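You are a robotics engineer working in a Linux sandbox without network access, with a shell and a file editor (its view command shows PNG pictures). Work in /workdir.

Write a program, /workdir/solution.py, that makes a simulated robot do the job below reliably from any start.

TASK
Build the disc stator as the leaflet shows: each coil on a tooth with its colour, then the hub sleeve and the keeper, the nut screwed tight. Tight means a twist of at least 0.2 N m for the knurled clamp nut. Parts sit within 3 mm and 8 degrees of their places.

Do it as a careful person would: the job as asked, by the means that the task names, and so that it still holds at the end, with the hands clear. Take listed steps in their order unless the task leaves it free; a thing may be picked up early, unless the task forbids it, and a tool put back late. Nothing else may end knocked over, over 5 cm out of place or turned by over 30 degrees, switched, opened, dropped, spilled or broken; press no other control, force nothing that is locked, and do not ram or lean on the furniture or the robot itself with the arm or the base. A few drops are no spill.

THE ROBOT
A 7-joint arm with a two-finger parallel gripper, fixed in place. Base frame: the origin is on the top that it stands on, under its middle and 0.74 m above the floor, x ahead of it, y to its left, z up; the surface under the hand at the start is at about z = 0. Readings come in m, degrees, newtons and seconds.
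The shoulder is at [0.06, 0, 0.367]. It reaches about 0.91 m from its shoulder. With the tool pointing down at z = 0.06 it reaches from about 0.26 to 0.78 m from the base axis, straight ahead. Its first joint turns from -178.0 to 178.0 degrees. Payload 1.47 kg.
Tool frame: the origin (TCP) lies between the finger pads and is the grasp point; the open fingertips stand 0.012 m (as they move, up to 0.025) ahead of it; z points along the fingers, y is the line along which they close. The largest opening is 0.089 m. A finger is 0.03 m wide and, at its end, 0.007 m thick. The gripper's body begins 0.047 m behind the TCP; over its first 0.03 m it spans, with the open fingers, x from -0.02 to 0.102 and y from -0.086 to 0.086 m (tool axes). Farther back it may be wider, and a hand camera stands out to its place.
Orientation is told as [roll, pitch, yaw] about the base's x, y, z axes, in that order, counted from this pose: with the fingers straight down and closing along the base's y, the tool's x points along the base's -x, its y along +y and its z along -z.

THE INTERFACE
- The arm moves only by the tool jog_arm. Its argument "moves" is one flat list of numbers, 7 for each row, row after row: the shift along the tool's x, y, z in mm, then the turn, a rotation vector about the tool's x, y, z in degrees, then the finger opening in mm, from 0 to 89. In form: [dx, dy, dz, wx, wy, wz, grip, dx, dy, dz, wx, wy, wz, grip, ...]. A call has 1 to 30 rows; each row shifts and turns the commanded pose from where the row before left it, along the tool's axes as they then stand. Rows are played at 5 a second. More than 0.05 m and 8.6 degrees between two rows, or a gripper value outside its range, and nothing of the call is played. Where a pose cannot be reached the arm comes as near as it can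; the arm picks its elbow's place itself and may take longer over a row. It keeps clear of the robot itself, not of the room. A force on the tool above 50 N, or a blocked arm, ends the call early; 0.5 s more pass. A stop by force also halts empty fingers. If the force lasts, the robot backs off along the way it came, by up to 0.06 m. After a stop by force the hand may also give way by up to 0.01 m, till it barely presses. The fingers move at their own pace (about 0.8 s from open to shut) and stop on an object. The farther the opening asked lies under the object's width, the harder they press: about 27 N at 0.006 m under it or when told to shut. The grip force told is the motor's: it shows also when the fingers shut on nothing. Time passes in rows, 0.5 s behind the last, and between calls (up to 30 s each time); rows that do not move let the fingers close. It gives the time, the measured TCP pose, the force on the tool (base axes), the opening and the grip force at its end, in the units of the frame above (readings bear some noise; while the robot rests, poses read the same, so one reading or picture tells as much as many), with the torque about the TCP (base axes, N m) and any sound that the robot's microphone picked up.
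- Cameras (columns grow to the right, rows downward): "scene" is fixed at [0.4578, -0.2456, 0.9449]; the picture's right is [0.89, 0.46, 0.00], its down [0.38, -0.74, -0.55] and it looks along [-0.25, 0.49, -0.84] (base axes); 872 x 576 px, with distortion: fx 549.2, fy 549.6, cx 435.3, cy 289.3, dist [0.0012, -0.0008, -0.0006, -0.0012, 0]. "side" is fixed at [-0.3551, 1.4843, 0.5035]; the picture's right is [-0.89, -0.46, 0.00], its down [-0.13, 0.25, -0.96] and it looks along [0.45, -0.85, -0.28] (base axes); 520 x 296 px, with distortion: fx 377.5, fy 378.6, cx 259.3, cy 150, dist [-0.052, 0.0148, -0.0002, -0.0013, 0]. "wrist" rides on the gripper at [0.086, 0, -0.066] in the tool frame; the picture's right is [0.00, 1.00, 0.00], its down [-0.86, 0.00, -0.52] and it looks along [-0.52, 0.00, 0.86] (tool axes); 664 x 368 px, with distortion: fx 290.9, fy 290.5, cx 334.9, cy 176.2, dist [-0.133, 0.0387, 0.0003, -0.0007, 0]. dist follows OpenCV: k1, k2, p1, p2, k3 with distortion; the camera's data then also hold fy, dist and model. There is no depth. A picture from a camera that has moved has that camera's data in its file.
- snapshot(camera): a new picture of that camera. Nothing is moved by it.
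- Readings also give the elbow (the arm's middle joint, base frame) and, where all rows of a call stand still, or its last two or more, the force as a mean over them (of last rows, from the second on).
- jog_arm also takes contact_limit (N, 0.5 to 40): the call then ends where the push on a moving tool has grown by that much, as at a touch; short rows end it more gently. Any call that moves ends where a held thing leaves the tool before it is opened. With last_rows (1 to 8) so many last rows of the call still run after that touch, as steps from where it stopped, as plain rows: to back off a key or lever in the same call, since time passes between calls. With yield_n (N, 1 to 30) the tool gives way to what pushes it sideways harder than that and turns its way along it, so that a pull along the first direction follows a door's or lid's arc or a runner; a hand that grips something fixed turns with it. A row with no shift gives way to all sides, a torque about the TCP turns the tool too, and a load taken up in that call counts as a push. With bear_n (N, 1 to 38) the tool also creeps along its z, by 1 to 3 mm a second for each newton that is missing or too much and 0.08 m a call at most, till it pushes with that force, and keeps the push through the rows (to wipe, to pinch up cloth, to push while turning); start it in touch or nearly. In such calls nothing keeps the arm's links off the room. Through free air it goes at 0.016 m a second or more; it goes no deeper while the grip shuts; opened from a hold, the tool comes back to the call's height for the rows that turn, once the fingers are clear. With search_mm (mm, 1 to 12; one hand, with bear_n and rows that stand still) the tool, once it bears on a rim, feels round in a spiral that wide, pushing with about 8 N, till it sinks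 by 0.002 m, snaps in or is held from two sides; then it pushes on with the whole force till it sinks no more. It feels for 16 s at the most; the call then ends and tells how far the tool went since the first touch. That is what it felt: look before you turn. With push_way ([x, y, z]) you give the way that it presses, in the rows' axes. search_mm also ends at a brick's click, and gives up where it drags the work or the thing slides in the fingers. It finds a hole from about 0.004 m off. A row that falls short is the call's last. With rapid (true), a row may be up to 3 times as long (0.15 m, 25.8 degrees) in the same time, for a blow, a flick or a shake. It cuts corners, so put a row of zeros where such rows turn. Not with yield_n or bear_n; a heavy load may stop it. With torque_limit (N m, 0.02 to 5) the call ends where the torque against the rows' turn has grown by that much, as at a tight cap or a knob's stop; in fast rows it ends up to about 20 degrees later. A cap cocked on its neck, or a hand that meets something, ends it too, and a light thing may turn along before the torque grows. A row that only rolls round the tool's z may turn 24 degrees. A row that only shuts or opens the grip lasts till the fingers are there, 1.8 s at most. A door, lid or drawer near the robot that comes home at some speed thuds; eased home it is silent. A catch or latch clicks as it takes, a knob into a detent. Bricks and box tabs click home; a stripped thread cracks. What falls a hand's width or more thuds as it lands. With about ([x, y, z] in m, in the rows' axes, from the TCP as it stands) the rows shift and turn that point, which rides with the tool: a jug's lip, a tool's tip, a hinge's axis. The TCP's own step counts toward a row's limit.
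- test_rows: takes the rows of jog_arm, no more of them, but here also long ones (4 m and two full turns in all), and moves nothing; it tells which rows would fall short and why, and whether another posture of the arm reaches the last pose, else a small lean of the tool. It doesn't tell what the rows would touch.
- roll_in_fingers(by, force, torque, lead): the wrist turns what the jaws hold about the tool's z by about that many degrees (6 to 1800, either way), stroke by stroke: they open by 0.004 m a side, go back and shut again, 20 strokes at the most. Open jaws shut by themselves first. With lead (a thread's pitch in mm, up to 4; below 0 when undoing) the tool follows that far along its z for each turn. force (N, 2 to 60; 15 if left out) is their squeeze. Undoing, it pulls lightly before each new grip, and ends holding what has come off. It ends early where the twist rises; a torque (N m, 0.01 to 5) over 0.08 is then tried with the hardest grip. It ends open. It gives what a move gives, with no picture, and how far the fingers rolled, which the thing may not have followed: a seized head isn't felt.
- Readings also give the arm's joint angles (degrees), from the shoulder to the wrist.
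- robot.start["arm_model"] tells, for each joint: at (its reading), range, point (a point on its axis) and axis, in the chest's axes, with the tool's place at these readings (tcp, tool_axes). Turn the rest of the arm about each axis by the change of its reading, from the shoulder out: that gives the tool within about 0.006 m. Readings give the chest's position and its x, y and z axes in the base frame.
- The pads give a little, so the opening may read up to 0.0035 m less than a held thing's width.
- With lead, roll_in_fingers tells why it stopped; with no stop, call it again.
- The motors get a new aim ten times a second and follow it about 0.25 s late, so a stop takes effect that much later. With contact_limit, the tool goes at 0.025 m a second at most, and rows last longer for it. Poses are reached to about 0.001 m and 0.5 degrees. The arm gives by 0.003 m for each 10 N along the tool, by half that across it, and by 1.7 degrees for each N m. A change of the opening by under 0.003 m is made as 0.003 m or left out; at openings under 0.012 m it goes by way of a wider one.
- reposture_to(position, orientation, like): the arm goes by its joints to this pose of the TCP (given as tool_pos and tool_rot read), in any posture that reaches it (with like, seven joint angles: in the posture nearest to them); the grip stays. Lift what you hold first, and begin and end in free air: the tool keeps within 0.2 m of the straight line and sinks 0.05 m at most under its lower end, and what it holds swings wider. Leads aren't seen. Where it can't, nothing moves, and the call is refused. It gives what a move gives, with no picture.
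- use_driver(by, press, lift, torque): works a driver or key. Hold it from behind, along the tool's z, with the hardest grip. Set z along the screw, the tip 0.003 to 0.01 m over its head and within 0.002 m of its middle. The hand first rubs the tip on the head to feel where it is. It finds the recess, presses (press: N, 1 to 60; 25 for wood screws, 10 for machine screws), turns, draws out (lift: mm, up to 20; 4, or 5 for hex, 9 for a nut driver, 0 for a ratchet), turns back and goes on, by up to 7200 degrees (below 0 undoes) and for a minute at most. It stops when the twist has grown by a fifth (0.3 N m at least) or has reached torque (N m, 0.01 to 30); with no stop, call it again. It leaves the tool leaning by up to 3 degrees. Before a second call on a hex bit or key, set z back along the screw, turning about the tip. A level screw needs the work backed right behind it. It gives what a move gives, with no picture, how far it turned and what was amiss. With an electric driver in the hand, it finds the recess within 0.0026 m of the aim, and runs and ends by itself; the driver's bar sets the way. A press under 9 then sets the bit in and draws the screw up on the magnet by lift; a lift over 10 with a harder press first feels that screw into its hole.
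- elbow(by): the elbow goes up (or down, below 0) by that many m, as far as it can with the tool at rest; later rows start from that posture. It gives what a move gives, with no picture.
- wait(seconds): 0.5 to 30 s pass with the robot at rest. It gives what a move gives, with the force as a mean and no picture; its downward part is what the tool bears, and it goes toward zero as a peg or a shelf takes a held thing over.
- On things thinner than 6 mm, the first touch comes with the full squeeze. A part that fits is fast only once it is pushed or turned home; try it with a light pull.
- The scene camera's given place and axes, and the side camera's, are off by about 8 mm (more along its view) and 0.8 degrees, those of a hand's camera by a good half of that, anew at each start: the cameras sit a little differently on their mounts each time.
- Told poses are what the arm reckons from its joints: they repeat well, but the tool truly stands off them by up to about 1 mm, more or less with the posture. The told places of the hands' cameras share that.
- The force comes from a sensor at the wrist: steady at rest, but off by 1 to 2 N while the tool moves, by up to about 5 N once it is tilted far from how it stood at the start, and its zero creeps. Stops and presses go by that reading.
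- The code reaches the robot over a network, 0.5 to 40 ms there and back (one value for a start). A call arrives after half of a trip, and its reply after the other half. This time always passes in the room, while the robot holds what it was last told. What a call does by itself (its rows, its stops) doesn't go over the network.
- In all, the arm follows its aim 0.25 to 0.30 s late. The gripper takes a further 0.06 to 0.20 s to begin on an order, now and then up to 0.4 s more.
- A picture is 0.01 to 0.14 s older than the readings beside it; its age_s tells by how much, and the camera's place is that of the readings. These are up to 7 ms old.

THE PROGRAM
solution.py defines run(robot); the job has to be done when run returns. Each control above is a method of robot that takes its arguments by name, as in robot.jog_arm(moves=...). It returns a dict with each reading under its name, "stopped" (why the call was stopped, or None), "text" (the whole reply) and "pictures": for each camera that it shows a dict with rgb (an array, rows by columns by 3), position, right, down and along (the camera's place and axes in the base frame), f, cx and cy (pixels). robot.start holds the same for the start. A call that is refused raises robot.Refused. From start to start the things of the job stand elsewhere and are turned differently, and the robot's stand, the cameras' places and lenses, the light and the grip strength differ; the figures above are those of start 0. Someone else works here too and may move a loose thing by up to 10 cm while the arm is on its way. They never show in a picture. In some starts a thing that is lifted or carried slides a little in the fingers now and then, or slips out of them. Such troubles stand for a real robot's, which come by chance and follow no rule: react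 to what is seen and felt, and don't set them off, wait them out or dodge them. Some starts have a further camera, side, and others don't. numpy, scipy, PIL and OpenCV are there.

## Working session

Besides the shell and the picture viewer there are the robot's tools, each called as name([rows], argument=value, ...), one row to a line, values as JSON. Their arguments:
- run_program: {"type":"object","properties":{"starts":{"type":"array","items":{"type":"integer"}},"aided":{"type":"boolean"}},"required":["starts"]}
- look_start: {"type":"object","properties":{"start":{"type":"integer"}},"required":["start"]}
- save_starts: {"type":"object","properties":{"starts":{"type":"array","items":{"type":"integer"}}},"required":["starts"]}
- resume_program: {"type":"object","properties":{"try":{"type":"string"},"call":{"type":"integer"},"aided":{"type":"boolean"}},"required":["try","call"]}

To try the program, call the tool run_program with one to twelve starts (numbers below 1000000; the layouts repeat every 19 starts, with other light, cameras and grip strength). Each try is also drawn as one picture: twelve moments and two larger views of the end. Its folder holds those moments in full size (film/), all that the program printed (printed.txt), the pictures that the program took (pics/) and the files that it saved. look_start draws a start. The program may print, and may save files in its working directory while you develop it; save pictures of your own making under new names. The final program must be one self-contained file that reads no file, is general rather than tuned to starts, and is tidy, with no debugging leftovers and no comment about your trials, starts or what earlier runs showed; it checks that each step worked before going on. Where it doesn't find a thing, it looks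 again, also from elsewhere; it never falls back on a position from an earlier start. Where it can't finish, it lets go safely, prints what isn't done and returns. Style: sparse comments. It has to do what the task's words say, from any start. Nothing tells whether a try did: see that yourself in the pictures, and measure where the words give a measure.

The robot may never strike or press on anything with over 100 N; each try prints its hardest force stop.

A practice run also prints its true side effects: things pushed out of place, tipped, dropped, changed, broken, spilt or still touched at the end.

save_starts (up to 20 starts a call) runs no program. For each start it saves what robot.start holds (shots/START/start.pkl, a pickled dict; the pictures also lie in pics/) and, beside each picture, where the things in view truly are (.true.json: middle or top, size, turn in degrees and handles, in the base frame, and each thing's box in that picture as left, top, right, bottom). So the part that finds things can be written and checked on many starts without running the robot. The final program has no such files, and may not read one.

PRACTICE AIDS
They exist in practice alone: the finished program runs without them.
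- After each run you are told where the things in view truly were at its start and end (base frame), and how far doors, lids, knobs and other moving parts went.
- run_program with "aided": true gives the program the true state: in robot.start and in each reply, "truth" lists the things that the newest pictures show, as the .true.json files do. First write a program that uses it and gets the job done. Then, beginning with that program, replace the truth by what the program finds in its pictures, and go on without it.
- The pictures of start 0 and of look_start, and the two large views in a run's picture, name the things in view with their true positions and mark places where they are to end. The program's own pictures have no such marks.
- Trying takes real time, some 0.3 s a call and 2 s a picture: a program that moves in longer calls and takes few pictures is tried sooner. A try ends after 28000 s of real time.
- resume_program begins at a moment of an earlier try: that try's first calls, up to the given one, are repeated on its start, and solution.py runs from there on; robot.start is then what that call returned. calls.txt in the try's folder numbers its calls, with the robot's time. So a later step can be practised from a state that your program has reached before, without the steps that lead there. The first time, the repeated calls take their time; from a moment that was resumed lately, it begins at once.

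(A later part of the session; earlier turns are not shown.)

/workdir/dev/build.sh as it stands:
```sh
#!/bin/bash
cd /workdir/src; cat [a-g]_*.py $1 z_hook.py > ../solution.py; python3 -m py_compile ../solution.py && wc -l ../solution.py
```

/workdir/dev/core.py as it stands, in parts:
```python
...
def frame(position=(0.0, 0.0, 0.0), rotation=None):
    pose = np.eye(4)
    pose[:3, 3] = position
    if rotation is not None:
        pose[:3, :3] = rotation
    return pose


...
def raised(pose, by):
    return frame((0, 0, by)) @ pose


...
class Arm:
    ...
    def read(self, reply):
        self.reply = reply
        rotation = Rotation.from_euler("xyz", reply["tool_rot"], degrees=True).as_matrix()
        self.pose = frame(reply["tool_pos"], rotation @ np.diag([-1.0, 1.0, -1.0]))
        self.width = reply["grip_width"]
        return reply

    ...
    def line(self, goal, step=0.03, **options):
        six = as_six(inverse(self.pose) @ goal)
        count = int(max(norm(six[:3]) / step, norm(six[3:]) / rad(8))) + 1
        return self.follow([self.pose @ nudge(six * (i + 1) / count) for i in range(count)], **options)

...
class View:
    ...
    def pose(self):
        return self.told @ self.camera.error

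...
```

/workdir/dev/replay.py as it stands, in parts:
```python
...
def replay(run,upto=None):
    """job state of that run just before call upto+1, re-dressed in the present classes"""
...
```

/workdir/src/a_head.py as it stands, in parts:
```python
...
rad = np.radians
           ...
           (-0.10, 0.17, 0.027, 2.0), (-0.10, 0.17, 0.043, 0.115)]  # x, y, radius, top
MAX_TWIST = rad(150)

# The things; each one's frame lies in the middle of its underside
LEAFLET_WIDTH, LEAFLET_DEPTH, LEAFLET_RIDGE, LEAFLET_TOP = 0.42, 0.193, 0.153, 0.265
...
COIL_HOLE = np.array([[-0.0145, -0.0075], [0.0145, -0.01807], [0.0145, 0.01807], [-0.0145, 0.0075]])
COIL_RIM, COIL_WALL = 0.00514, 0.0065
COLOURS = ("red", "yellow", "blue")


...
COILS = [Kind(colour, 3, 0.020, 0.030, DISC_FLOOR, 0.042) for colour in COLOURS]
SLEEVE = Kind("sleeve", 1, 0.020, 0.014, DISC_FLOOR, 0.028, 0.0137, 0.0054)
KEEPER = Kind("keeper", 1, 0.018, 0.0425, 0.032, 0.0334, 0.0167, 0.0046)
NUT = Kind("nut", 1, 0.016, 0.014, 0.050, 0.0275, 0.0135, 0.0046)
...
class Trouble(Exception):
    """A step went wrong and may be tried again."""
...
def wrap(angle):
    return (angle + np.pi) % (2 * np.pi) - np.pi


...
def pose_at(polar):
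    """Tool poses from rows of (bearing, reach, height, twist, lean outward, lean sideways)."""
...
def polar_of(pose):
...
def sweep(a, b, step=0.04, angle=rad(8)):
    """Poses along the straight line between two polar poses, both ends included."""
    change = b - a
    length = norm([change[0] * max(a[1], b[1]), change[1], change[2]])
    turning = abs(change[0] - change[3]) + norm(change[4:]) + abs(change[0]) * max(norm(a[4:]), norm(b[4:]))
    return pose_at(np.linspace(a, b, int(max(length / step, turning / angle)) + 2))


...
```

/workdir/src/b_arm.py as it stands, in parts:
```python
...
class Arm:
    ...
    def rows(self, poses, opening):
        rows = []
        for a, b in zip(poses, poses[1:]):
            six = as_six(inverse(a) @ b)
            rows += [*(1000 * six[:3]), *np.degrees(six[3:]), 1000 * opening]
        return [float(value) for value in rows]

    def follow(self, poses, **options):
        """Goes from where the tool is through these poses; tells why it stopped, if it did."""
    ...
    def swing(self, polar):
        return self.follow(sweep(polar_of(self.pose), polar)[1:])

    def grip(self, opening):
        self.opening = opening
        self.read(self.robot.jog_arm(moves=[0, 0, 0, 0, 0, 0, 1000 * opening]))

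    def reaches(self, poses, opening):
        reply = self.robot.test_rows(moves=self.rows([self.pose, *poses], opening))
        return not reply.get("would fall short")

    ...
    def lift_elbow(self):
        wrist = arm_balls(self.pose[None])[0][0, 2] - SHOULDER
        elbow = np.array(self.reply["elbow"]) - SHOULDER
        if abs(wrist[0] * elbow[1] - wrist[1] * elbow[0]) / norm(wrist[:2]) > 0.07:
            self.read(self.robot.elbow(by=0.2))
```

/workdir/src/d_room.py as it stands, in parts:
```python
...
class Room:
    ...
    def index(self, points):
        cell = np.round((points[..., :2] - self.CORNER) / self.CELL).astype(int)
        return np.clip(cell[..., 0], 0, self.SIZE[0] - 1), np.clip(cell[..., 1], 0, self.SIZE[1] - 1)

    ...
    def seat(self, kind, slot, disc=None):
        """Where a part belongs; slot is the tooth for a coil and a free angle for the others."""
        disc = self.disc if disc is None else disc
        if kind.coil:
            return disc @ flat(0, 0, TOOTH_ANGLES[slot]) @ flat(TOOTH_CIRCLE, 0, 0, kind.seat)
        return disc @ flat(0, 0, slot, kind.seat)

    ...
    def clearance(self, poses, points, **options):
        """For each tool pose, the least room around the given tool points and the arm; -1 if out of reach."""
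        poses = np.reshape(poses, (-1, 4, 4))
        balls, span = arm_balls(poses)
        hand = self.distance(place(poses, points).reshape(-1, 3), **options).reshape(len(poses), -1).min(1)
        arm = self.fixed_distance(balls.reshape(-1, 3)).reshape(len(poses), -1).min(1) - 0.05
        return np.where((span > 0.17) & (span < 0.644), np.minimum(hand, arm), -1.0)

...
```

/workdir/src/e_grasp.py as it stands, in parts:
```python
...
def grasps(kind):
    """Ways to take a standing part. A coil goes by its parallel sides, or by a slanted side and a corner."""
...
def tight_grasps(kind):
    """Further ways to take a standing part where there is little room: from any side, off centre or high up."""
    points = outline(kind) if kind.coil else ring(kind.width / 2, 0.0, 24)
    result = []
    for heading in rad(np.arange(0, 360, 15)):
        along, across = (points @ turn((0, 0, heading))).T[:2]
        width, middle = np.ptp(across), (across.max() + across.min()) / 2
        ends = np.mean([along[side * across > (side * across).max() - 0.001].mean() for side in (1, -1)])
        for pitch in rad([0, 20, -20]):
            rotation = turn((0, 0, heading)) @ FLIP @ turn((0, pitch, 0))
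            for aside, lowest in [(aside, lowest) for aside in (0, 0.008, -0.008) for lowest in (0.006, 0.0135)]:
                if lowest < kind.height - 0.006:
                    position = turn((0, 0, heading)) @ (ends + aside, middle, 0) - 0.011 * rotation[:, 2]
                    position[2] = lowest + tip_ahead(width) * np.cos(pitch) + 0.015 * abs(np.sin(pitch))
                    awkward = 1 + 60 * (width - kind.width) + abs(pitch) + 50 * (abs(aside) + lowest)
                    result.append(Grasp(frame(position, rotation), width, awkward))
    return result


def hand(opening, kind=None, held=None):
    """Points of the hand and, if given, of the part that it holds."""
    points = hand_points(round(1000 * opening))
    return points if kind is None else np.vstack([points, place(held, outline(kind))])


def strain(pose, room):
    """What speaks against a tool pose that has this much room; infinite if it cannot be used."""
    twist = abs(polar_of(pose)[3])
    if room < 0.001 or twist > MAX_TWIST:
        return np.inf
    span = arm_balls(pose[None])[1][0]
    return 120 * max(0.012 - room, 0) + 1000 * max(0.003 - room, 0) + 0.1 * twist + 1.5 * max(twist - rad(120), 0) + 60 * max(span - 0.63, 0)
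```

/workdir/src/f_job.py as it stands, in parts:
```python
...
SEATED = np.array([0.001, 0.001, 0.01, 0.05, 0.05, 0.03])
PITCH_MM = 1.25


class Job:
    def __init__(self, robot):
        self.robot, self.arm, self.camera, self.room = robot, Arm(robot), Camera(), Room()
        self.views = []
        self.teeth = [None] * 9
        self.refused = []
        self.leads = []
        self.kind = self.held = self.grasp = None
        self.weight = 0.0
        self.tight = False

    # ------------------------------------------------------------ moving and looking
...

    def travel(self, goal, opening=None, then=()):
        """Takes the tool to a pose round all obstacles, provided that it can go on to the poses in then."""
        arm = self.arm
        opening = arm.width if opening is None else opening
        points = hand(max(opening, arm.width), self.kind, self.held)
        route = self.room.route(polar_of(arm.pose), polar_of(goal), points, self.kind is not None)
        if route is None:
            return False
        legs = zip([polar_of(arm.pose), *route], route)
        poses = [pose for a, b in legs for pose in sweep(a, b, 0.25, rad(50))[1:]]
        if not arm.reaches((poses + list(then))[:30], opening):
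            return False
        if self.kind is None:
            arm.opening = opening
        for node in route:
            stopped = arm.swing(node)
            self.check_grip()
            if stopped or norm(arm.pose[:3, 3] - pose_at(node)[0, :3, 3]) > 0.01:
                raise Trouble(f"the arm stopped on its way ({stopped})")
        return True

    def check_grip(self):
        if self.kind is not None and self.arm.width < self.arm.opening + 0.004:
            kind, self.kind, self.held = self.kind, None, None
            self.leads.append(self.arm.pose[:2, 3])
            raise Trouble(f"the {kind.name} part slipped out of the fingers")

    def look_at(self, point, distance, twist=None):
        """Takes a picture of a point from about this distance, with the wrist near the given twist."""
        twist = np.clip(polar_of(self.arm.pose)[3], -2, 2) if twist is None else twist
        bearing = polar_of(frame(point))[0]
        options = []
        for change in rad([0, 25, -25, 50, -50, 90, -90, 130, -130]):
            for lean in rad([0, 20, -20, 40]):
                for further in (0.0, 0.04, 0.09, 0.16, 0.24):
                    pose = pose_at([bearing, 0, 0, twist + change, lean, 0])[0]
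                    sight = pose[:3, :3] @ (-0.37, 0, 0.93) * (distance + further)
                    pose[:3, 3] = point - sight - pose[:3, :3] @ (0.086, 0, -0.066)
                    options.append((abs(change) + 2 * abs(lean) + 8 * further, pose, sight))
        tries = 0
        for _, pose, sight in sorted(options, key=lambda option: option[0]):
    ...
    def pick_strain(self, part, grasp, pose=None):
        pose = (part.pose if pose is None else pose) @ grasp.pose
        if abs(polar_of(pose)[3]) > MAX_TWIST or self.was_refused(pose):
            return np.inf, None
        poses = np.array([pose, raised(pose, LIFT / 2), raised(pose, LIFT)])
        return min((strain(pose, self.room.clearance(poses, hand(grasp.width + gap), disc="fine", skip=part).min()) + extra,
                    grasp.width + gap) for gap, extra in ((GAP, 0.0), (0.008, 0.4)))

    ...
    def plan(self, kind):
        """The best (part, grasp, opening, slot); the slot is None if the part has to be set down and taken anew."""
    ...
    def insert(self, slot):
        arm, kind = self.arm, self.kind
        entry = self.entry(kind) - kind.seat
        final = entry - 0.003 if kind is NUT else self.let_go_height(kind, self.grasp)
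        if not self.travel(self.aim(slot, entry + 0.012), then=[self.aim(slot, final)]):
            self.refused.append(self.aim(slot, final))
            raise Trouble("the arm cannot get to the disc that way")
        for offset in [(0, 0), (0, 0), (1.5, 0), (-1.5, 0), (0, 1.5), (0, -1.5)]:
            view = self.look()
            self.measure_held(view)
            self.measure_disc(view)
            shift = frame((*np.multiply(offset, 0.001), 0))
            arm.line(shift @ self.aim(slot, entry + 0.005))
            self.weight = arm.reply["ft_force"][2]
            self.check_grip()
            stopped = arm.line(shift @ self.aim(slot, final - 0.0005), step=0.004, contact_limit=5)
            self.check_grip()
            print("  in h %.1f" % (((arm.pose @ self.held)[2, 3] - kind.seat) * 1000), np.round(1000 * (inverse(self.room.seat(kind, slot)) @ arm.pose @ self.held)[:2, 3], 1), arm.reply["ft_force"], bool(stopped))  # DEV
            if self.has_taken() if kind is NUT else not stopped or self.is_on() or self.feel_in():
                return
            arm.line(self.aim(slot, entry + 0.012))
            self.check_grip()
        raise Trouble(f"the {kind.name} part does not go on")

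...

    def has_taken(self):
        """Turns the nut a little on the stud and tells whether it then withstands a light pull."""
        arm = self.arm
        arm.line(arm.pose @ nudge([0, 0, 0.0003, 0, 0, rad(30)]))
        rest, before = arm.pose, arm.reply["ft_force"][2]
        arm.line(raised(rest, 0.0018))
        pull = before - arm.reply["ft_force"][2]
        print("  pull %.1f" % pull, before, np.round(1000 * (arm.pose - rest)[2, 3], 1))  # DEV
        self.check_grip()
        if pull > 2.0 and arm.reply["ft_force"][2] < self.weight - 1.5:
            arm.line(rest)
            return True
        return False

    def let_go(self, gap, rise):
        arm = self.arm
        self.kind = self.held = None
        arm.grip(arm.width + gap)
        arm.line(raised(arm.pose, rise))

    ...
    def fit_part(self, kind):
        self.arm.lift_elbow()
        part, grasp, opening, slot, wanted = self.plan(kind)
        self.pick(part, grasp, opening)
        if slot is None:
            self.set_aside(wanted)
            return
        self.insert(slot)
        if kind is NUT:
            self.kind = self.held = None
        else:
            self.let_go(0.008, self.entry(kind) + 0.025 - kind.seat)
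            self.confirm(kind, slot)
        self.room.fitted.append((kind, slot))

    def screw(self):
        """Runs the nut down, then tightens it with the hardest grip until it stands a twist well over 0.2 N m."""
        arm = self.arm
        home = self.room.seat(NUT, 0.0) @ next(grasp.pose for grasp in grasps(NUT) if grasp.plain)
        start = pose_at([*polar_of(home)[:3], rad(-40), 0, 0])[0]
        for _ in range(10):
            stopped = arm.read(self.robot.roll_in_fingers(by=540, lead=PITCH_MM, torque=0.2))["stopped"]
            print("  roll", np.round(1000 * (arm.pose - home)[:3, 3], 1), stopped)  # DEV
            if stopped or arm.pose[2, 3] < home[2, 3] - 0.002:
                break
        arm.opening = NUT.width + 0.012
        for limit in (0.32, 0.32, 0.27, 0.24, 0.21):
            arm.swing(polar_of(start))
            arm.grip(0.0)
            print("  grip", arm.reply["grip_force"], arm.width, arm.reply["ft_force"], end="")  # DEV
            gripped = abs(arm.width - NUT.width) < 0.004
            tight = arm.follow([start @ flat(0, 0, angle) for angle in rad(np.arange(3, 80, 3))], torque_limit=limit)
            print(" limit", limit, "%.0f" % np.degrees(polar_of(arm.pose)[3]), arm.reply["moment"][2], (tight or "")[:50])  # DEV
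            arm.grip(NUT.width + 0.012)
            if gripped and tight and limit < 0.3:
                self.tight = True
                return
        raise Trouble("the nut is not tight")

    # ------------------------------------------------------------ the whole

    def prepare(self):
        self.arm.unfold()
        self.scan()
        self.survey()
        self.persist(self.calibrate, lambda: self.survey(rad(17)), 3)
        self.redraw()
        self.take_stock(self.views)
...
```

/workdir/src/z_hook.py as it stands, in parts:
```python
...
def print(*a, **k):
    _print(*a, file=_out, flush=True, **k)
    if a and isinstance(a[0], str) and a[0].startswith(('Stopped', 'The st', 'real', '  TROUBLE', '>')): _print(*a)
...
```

```bash
cd /workdir/src; cat > y_probe.py <<'E'


def run(robot):
    arm = Arm(robot); arm.opening = 0.0155
    p0 = arm.pose.copy()
    def rep(tag):
        d = arm.reply
        print('>', tag, np.round(1000 * (arm.pose - p0)[:3, 3], 1), d['tool_rot'][2], d['ft_force'], d['moment'][2], (d['stopped'] or '')[17:50])
    def tr():
        d = robot.snapshot(camera='wrist')
        print('>', [(t['centre'], t['yaw'], t['tilt']) for t in d['truth'] if 'disc' in t['name'] or 'nut' in t['name']])
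    for dx, dy, mode in ((2, 0, 'bear'), (1, 0, 'bear'), (0, -1.5, 'bear'), (2.5, 0, 'search'), (0, 0, 'bear')):
        top = frame((dx / 1000, dy / 1000, 0)) @ p0
        arm.line(top)
        arm.line(raised(top, -0.009), step=0.004, contact_limit=5); rep(mode)
        if mode == 'bear':
            arm.read(robot.jog_arm(moves=[0, 0, 0, 0, 0, 8, 15.5] * 9, bear_n=5)); rep(' turned')
        else:
            arm.read(robot.jog_arm(moves=[0, 0, 0, 0, 0, 0, 15.5] * 2, bear_n=5, search_mm=3)); rep(' searched')
        arm.line(raised(arm.pose, 0.003), step=0.001, contact_limit=8); rep(' pulled')
        if arm.reply['stopped']:
            tr()
            arm.read(robot.jog_arm(moves=[0, 0, -0.03, 0, 0, -8, 15.5] * 14)); rep(' undone')
        arm.line(raised(arm.pose, p0[2, 3] - arm.pose[2, 3])); rep(' up')
E
../dev/build.sh y_probe.py
```

```text
1505 ../solution.py
```

resume_program(try="runs/019_start113", call=310, aided=true)

```text
start 113: the program ran to its end; ended at 378 s after 31 calls; force stops 0; side effects: ds nut is still touched; picture: runs/020_start113/film.png
truly, at the start (base frame, m): toothed stator disc middle [0.236, -0.207, 0.029], turned -88.0 degrees; red coil middle [0.069, -0.167, 0.01], turned -65.0 degrees; yellow coil middle [0.368, -0.623, 0.01], turned 38.0 degrees; blue coil middle [0.335, 0.02, 0.01], turned 1.0 degrees; red coil middle [0.307, -0.393, 0.01], turned 151.0 degrees; yellow coil middle [0.36, 0.122, 0.01], turned 144.0 degrees; blue coil middle [0.255, -0.581, 0.01], turned 179.0 degrees; red coil middle [0.344, 0.218, 0.01], turned 64.0 degrees; yellow coil middle [0.186, -0.065, 0.01], turned -21.0 degrees; blue coil middle [0.051, -0.536, 0.01], turned 167.0 degrees; hub sleeve middle [0.379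, -0.289, 0.01], turned 168.0 degrees; coil keeper middle [0.217, 0.099, 0.009], turned -98.0 degrees; knurled clamp nut middle [0.216, -0.363, 0.008], turned -77.0 degrees
truly, at the end (base frame, m): toothed stator disc middle [0.236, -0.206, 0.029], turned -88.0 degrees; red coil middle [0.177, -0.209, 0.022], turned -178.0 degrees; yellow coil middle [0.292, -0.224, 0.022], turned -18.0 degrees; blue coil middle [0.29, -0.184, 0.022], turned 22.0 degrees; red coil middle [0.267, -0.256, 0.022], turned -58.0 degrees; yellow coil middle [0.223, -0.148, 0.022], turned 102.0 degrees; blue coil middle [0.189, -0.17, 0.022], turned 142.0 degrees; red coil middle [0.263, -0.153, 0.022], turned 62.0 degrees; yellow coil middle [0.192, -0.246, 0.022], turned -137.0 degrees; blue coil middle [0.228, -0.264, 0.022], turned -98.0 degrees; hub sleeve middle [0.236, -0.206, 0.022], turned -157.0 degrees; coil keeper middle [0.235, -0.206, 0.041], turned -179.0 degrees; knurled clamp nut middle [0.234, -0.206, 0.081], turned -28.0 degrees; leaflet middle [0.515, -0.183, 0.133], turned -88.0 degrees
> bear [ 0.7  0.1 -6.1] 124.5 [-0.3, 0.1, -1.5] 0.01  the force on the tool changed by
>  turned [  1.2  -0.2 -12.8] 52.5 [0.6, -5.0, -10.2] 0.01 
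>  pulled [  1.4   0.3 -10.1] 52.6 [3.2, -4.3, -15.2] 0.04 
>  up [ 0.3  1.7 -0.6] 52.7 [0.1, -0.7, -13.3] 0.0 
> bear [-0.2  0.6  0.4] 124.4 [0.9, -1.8, -6.5] -0.01  the force on the tool changed by
>  turned [ -0.4   0.2 -11.3] 52.2 [-3.8, 2.6, 14.4] 0.01 
>  pulled [ -0.3   0.3 -11.4] 52.2 [-0.8, -0.6, -1.5] -0.01  the force on the tool changed by
> [([0.236, -0.206, 0.029], -88.0, 0), ([0.236, -0.206, 0.065], -139.0, 0)]
>  undone [ -0.5   0.8 -10.7] 164.5 [1.9, -2.4, -1.3] 0.0 
>  up [-1.2  2.  -0.6] 164.4 [-0.3, -0.2, -0.4] -0.01 
> bear [ 0.1 -1.7 -9.1] 124.4 [-0.2, -0.1, -0.6] -0.01 
>  turned [ -1.3  -0.9 -14.1] 52.2 [-5.6, 5.5, 14.3] 0.03 
>  pulled [ -1.3  -0.8 -14.2] 52.3 [-2.6, 2.5, 2.4] 0.01  the force on the tool changed by
> [([0.235, -0.206, 0.029], -88.0, 0), ([0.235, -0.206, 0.065], -140.0, 0)]
>  undone [  0.7  -0.6 -14.1] 164.8 [1.8, 3.0, -0.7] -0.01 
>  up [ 0.  -1.4  0. ] 164.6 [-0.3, 0.0, -0.5] 0.0 
> search [ 2.5 -0.5 -8.2] 124.4 [-0.3, -0.2, -0.5] -0.01 
>  searched [  1.   -0.9 -16.1] 124.8 [0.5, -1.0, -0.6] 0.0  it sank and bears again, or is h
>  pulled [  0.6  -0.6 -12.6] 124.8 [-0.2, -0.1, -0.8] 0.0 
>  up [ 0.7 -0.3  0. ] 124.8 [-0.3, -0.1, -0.7] 0.0 
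> bear [-0.6 -0.9 -9. ] 124.7 [-0.1, -0.3, -0.5] 0.01 
>  turned [ -0.8  -0.4 -16.3] 52.5 [-2.2, 2.0, 11.0] 0.03 
>  pulled [ -0.8  -0.3 -16.3] 52.3 [0.1, -0.2, 1.3] -0.02  the force on the tool changed by
> [([0.236, -0.206, 0.029], -88.0, 0), ([0.236, -0.206, 0.065], -140.0, 0)]
>  undone [  0.9   0.2 -15.7] 165.1 [4.0, 0.9, -0.1] -0.01 
>  up [-0.9  0.2 -0.8] 164.8 [-0.3, -0.5, -0.6] -0.01 
real 76 s, cpu 0 s
```

```bash
cd /workdir/src; cat > ../dev/ed.py <<'E'
import os; os.chdir('/workdir/src')
def sub(f,a,b,n=1):
    s=open(f).read(); assert s.count(a)>=1,(f,a); open(f,'w').write(s.replace(a,b) if n==0 else s.replace(a,b,n))
def between(f,a,b,new):
    s=open(f).read(); i=s.index(a); j=s.index(b,i) if b else len(s); open(f,'w').write(s[:i]+new+s[j:])
E
PYTHONPATH=../dev python3 - <<'E'
from ed import *
between('b_arm.py','    def reaches(',None,'''    def screw(self, down, angle, step=rad(8), **options):
        """Moves along and about the tool's z from the commanded pose, which under load is not the measured one."""
        count = max(1, int(np.ceil(abs(angle) / step)))
        row = [0, 0, 1000 * down / count, 0, 0, float(np.degrees(angle)) / count, 1000 * self.opening]
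        return self.read(self.robot.jog_arm(moves=row * count, **options))["stopped"]

    def shortfall(self, poses, opening):
        return self.robot.test_rows(moves=self.rows([self.pose, *poses], opening)).get("would fall short")

    def unfold(self):
        """Rises and draws in from the start pose."""
        self.line(raised(self.pose, max(0.0, STAND[2] - self.pose[2, 3])), step=0.04)
        polar = polar_of(self.pose)
        polar[1] = STAND[1]
        self.line(pose_at(polar)[0], step=0.04)
        self.straighten()

    def straighten(self):
        """Takes the posture with the elbow up and the wrist in mid-range, in free air."""
        bearing = polar_of(self.pose)[0]
        self.read(self.robot.reposture_to(position=self.pose[:3, 3].tolist(),
                                          orientation=[0, 0, float(np.degrees(wrap(bearing + np.pi)))],
                                          like=[float(np.degrees(bearing)), -30, 0, 130, 0, 80, 0]))

    @property
    def skew(self):
        """How far the elbow has wandered from that posture."""
        return rad(abs(self.reply["joint angles"][2]))
''')
sub('a_head.py','MAX_TWIST = rad(150)\n','MAX_TWIST = rad(150)\nSTAND = np.array([0.0, 0.30, 0.38, 0.0, 0.0, 0.0])\n')
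f='f_job.py'
between(f,'    def travel(self','''        if self.kind is None:
            arm.opening = opening''','''    def travel(self, goal, opening=None, then=()):
        """Moves the tool, by way of a fresh posture if the hand is empty and the present one does not serve."""
        arm = self.arm
        bearing, now = polar_of(goal)[0], polar_of(arm.pose)[0]
        if self.kind is None and arm.skew + 0.4 * abs(bearing - now) > rad(45):
            self.straighten(bearing)
        self.shortfall = None
        if self.move(goal, opening, then):
            return True
        if self.kind is None and "another posture" in (self.shortfall or "") and arm.skew > rad(15):
            self.straighten(bearing)
            return self.move(goal, opening, then)
        return False

    def straighten(self, bearing):
        def visit(bearing):
            if not self.move(pose_at(np.r_[np.clip(bearing, rad(-120), rad(90)), STAND[1:]])[0]):
                return False
            if self.arm.skew > rad(10):
                self.arm.straighten()
            print("  straighten", np.round(self.arm.reply["joint angles"]))  # DEV
            return True

        if not visit(bearing) and visit(polar_of(self.arm.pose)[0]):
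            visit(bearing)

    def move(self, goal, opening=None, then=()):
        """Takes the tool to a pose round all obstacles, provided that it can go on to the poses in then."""
        arm = self.arm
        opening = arm.width if opening is None else opening
        points = hand(max(opening, arm.width), self.kind, self.held)
        route = self.room.route(polar_of(arm.pose), polar_of(goal), points, self.kind is not None)
        if route is None:
            print("  no route")  # DEV
            return False
        legs = zip([polar_of(arm.pose), *route], route)
        poses = [pose for a, b in legs for pose in sweep(a, b, 0.25, rad(50))[1:]]
        self.shortfall = arm.shortfall((poses + list(then))[:30], opening)
        if self.shortfall:
            print("  short", self.shortfall[:110])  # DEV
            return False
''')
sub(f,"        self.weight = 0.0\n        self.tight = False\n","        self.shortfall = None\n")
sub(f,'''            self.weight = arm.reply["ft_force"][2]\n''','')
sub(f,"        self.arm.lift_elbow()\n","")
between(f,'    def has_taken(self)','    def let_go(self','''    def has_taken(self):
        """Turns the nut a little, pressed on the stud, and tells whether it then withstands a light pull."""
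        arm = self.arm
        arm.screw(0.0015, rad(40))
        pressed = arm.reply["ft_force"][2]  # DEV
        arm.screw(-0.0035, 0.0)
        print("  pull", pressed, arm.reply["ft_force"][2])  # DEV
        self.check_grip()
        return arm.reply["ft_force"][2] < -4.0

''')
sub(f,'''        if kind is NUT:
            self.kind = self.held = None
''','''        if kind is NUT:
            self.let_go(0.012, 0.0)
''')
between(f,'    def screw(self)','    # ------------------------------------------------------------ the whole','''    def screw(self):
        """Runs the nut down, then tightens it with the hardest grip until it stands a twist of over 0.2 N m."""
        arm, opening = self.arm, NUT.width + 0.012
        home = polar_of(self.room.seat(NUT, 0.0) @ grasps(NUT)[0].pose) + (0, 0, 0.002, 0, 0, 0)
        arm.opening = opening
        for first, last in rad([(-88, 88), (-88, 0), (0, 88), (-40, 40), (-88, -40), (40, 88)]):
            start = np.r_[home[:3], first, 0, 0]
            poses = sweep(start, np.r_[home[:3], last, 0, 0], angle=rad(20))
            if self.room.clearance(poses, hand(opening), disc=None).min() > 0.005 and not arm.shortfall(poses, opening):
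                break
        limits, stage, turned = (0.15, 0.32, 0.32, 0.27, 0.24, 0.21), 0, 0.0
        while turned < rad(3600):
            arm.swing(start)
            arm.grip(0.0)
            if abs(arm.width - NUT.width) > 0.004:
                arm.grip(opening)
                raise Trouble("the nut is not between the fingers")
            print("  grip", arm.reply["grip_force"], arm.reply["ft_force"], end="")  # DEV
            angle, step = (min(last - first, rad(80)), rad(3)) if stage else (last - first, rad(8))
            stopped = arm.screw(0.0 if stage else NUT_PITCH * angle / (2 * np.pi), angle, step, torque_limit=limits[stage])
            print(" limit", limits[stage], "%.0f" % np.degrees(polar_of(arm.pose)[3]), arm.reply["ft_force"], arm.reply["moment"][2], (stopped or "")[:50])  # DEV
            arm.grip(opening)
            firm = "torque" in (stopped or "")
            if firm and stage >= 3:
                return
            stage = (stage + 1) % len(limits) if firm or stage else 0
            turned += angle
        raise Trouble("the nut is not tight")

''')
sub(f,"PITCH_MM = 1.25\n","")
sub('a_head.py',"COIL_RIM, COIL_WALL = 0.00514, 0.0065\n","COIL_RIM, COIL_WALL = 0.00514, 0.0065\nNUT_PITCH = 0.00125\n")
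sub('d_room.py',"(span > 0.17)","(span > 0.135)")
sub('e_grasp.py',"+ 60 * max(span - 0.63, 0)","+ 60 * max(span - 0.63, 0) + 20 * max(0.18 - span, 0)")
sub('e_grasp.py',"rad([0, 20, -20])","rad([0, 20, -20, 35, -35, 48, -48])")
sub('b_arm.py',"return self.follow(sweep(polar_of(self.pose), polar)[1:])","return self.follow(sweep(polar_of(self.pose), polar)[1:])")
E
../dev/build.sh; cd ..; cat > dev/v8.py <<'E'
from replay import *
import time
for run,kind in (('019_start109',COILS[1]),('019_start105',SLEEVE),('019_start105',KEEPER),('019_start105',NUT),('019_start109',KEEPER),('019_start109',SLEEVE)):
    job=replay(run); room=job.room
    t=time.time()
    try:
        part,g,o,slot,w=job.plan(kind); print(kind.name,round(time.time()-t,1),np.round(polar_of(part.pose@g.pose)*[57.3,100,100,57.3,57.3,57.3]),g.width,g.awkward,o,slot,job.pick_strain(part,g))
    except Trouble as e:
        print(kind.name,e,time.time()-t,[np.round(p.pose[:2,3],3) for p in room.parts if p.kind is kind])
E
python3 dev/v8.py
```

```text
1517 ../solution.py
trouble there is no room to take and fit a yellow part
yellow there is no room to take and fit a yellow part 1.9469208717346191 [array([0.162, 0.07 ])]
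trouble there is no room to take and fit a sleeve part
sleeve 0.1 [-54.  45.   3.   6.   0.  -0.] 0.028 0.0 0.042 5.497787143782139 (np.float64(0.010677240309323316), 0.042)
trouble there is no room to take and fit a sleeve part
keeper 0.1 [73. 28.  3. -3. -0.  0.] 0.0334 0.0 0.0474 3.1415926535897936 (np.float64(0.004851281103384397), 0.0474)
trouble there is no room to take and fit a sleeve part
nut 0.1 [-77.  49.   3.   2.   0.  -0.] 0.0275 0.0 0.0415 5.759586531581288 (np.float64(0.003256504929131182), 0.0415)
trouble there is no room to take and fit a yellow part
keeper 0.2 [-98.  19.   3.  -3. -16.  -1.] 0.0334 0.5585053606381855 0.0474 None (np.float64(0.004493750244264824), 0.0474)
trouble there is no room to take and fit a yellow part
sleeve 0.4 [-8. 79.  3.  7. 32. -4.] 0.028 1.117010721276371 0.042 None (np.float64(0.011891531702037453), 0.042)
```

```bash
cd /workdir; ls; ls runs | tail -30; wc -l src/*.py; cat dev/build.sh
```

```text
__pycache__
dev
pics
runs
shots
solution.py
src
start0
v
002_start7
003_start7
004_start7
005_start7
006_start0
007_start7
009_start14
009_start8
010_start0
011_start0
012_start0
013_start0
014_start0
015_start0
016_start0
017_start101
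017_start102
017_start103
017_start104
018_start104
019_start105
019_start106
019_start107
019_start108
019_start109
019_start110
019_start111
019_start112
019_start113
020_start113
  270 src/a_head.py
   73 src/b_arm.py
  102 src/c_view.py
  184 src/c_w_find.py
  186 src/d_room.py
   68 src/e_grasp.py
  590 src/f_job.py
   12 src/g_run.py
   24 src/y_probe.py
   32 src/z_hook.py
 1541 total
#!/bin/bash
cd /workdir/src; cat [a-g]_*.py $1 z_hook.py > ../solution.py; python3 -m py_compile ../solution.py && wc -l ../solution.py
```

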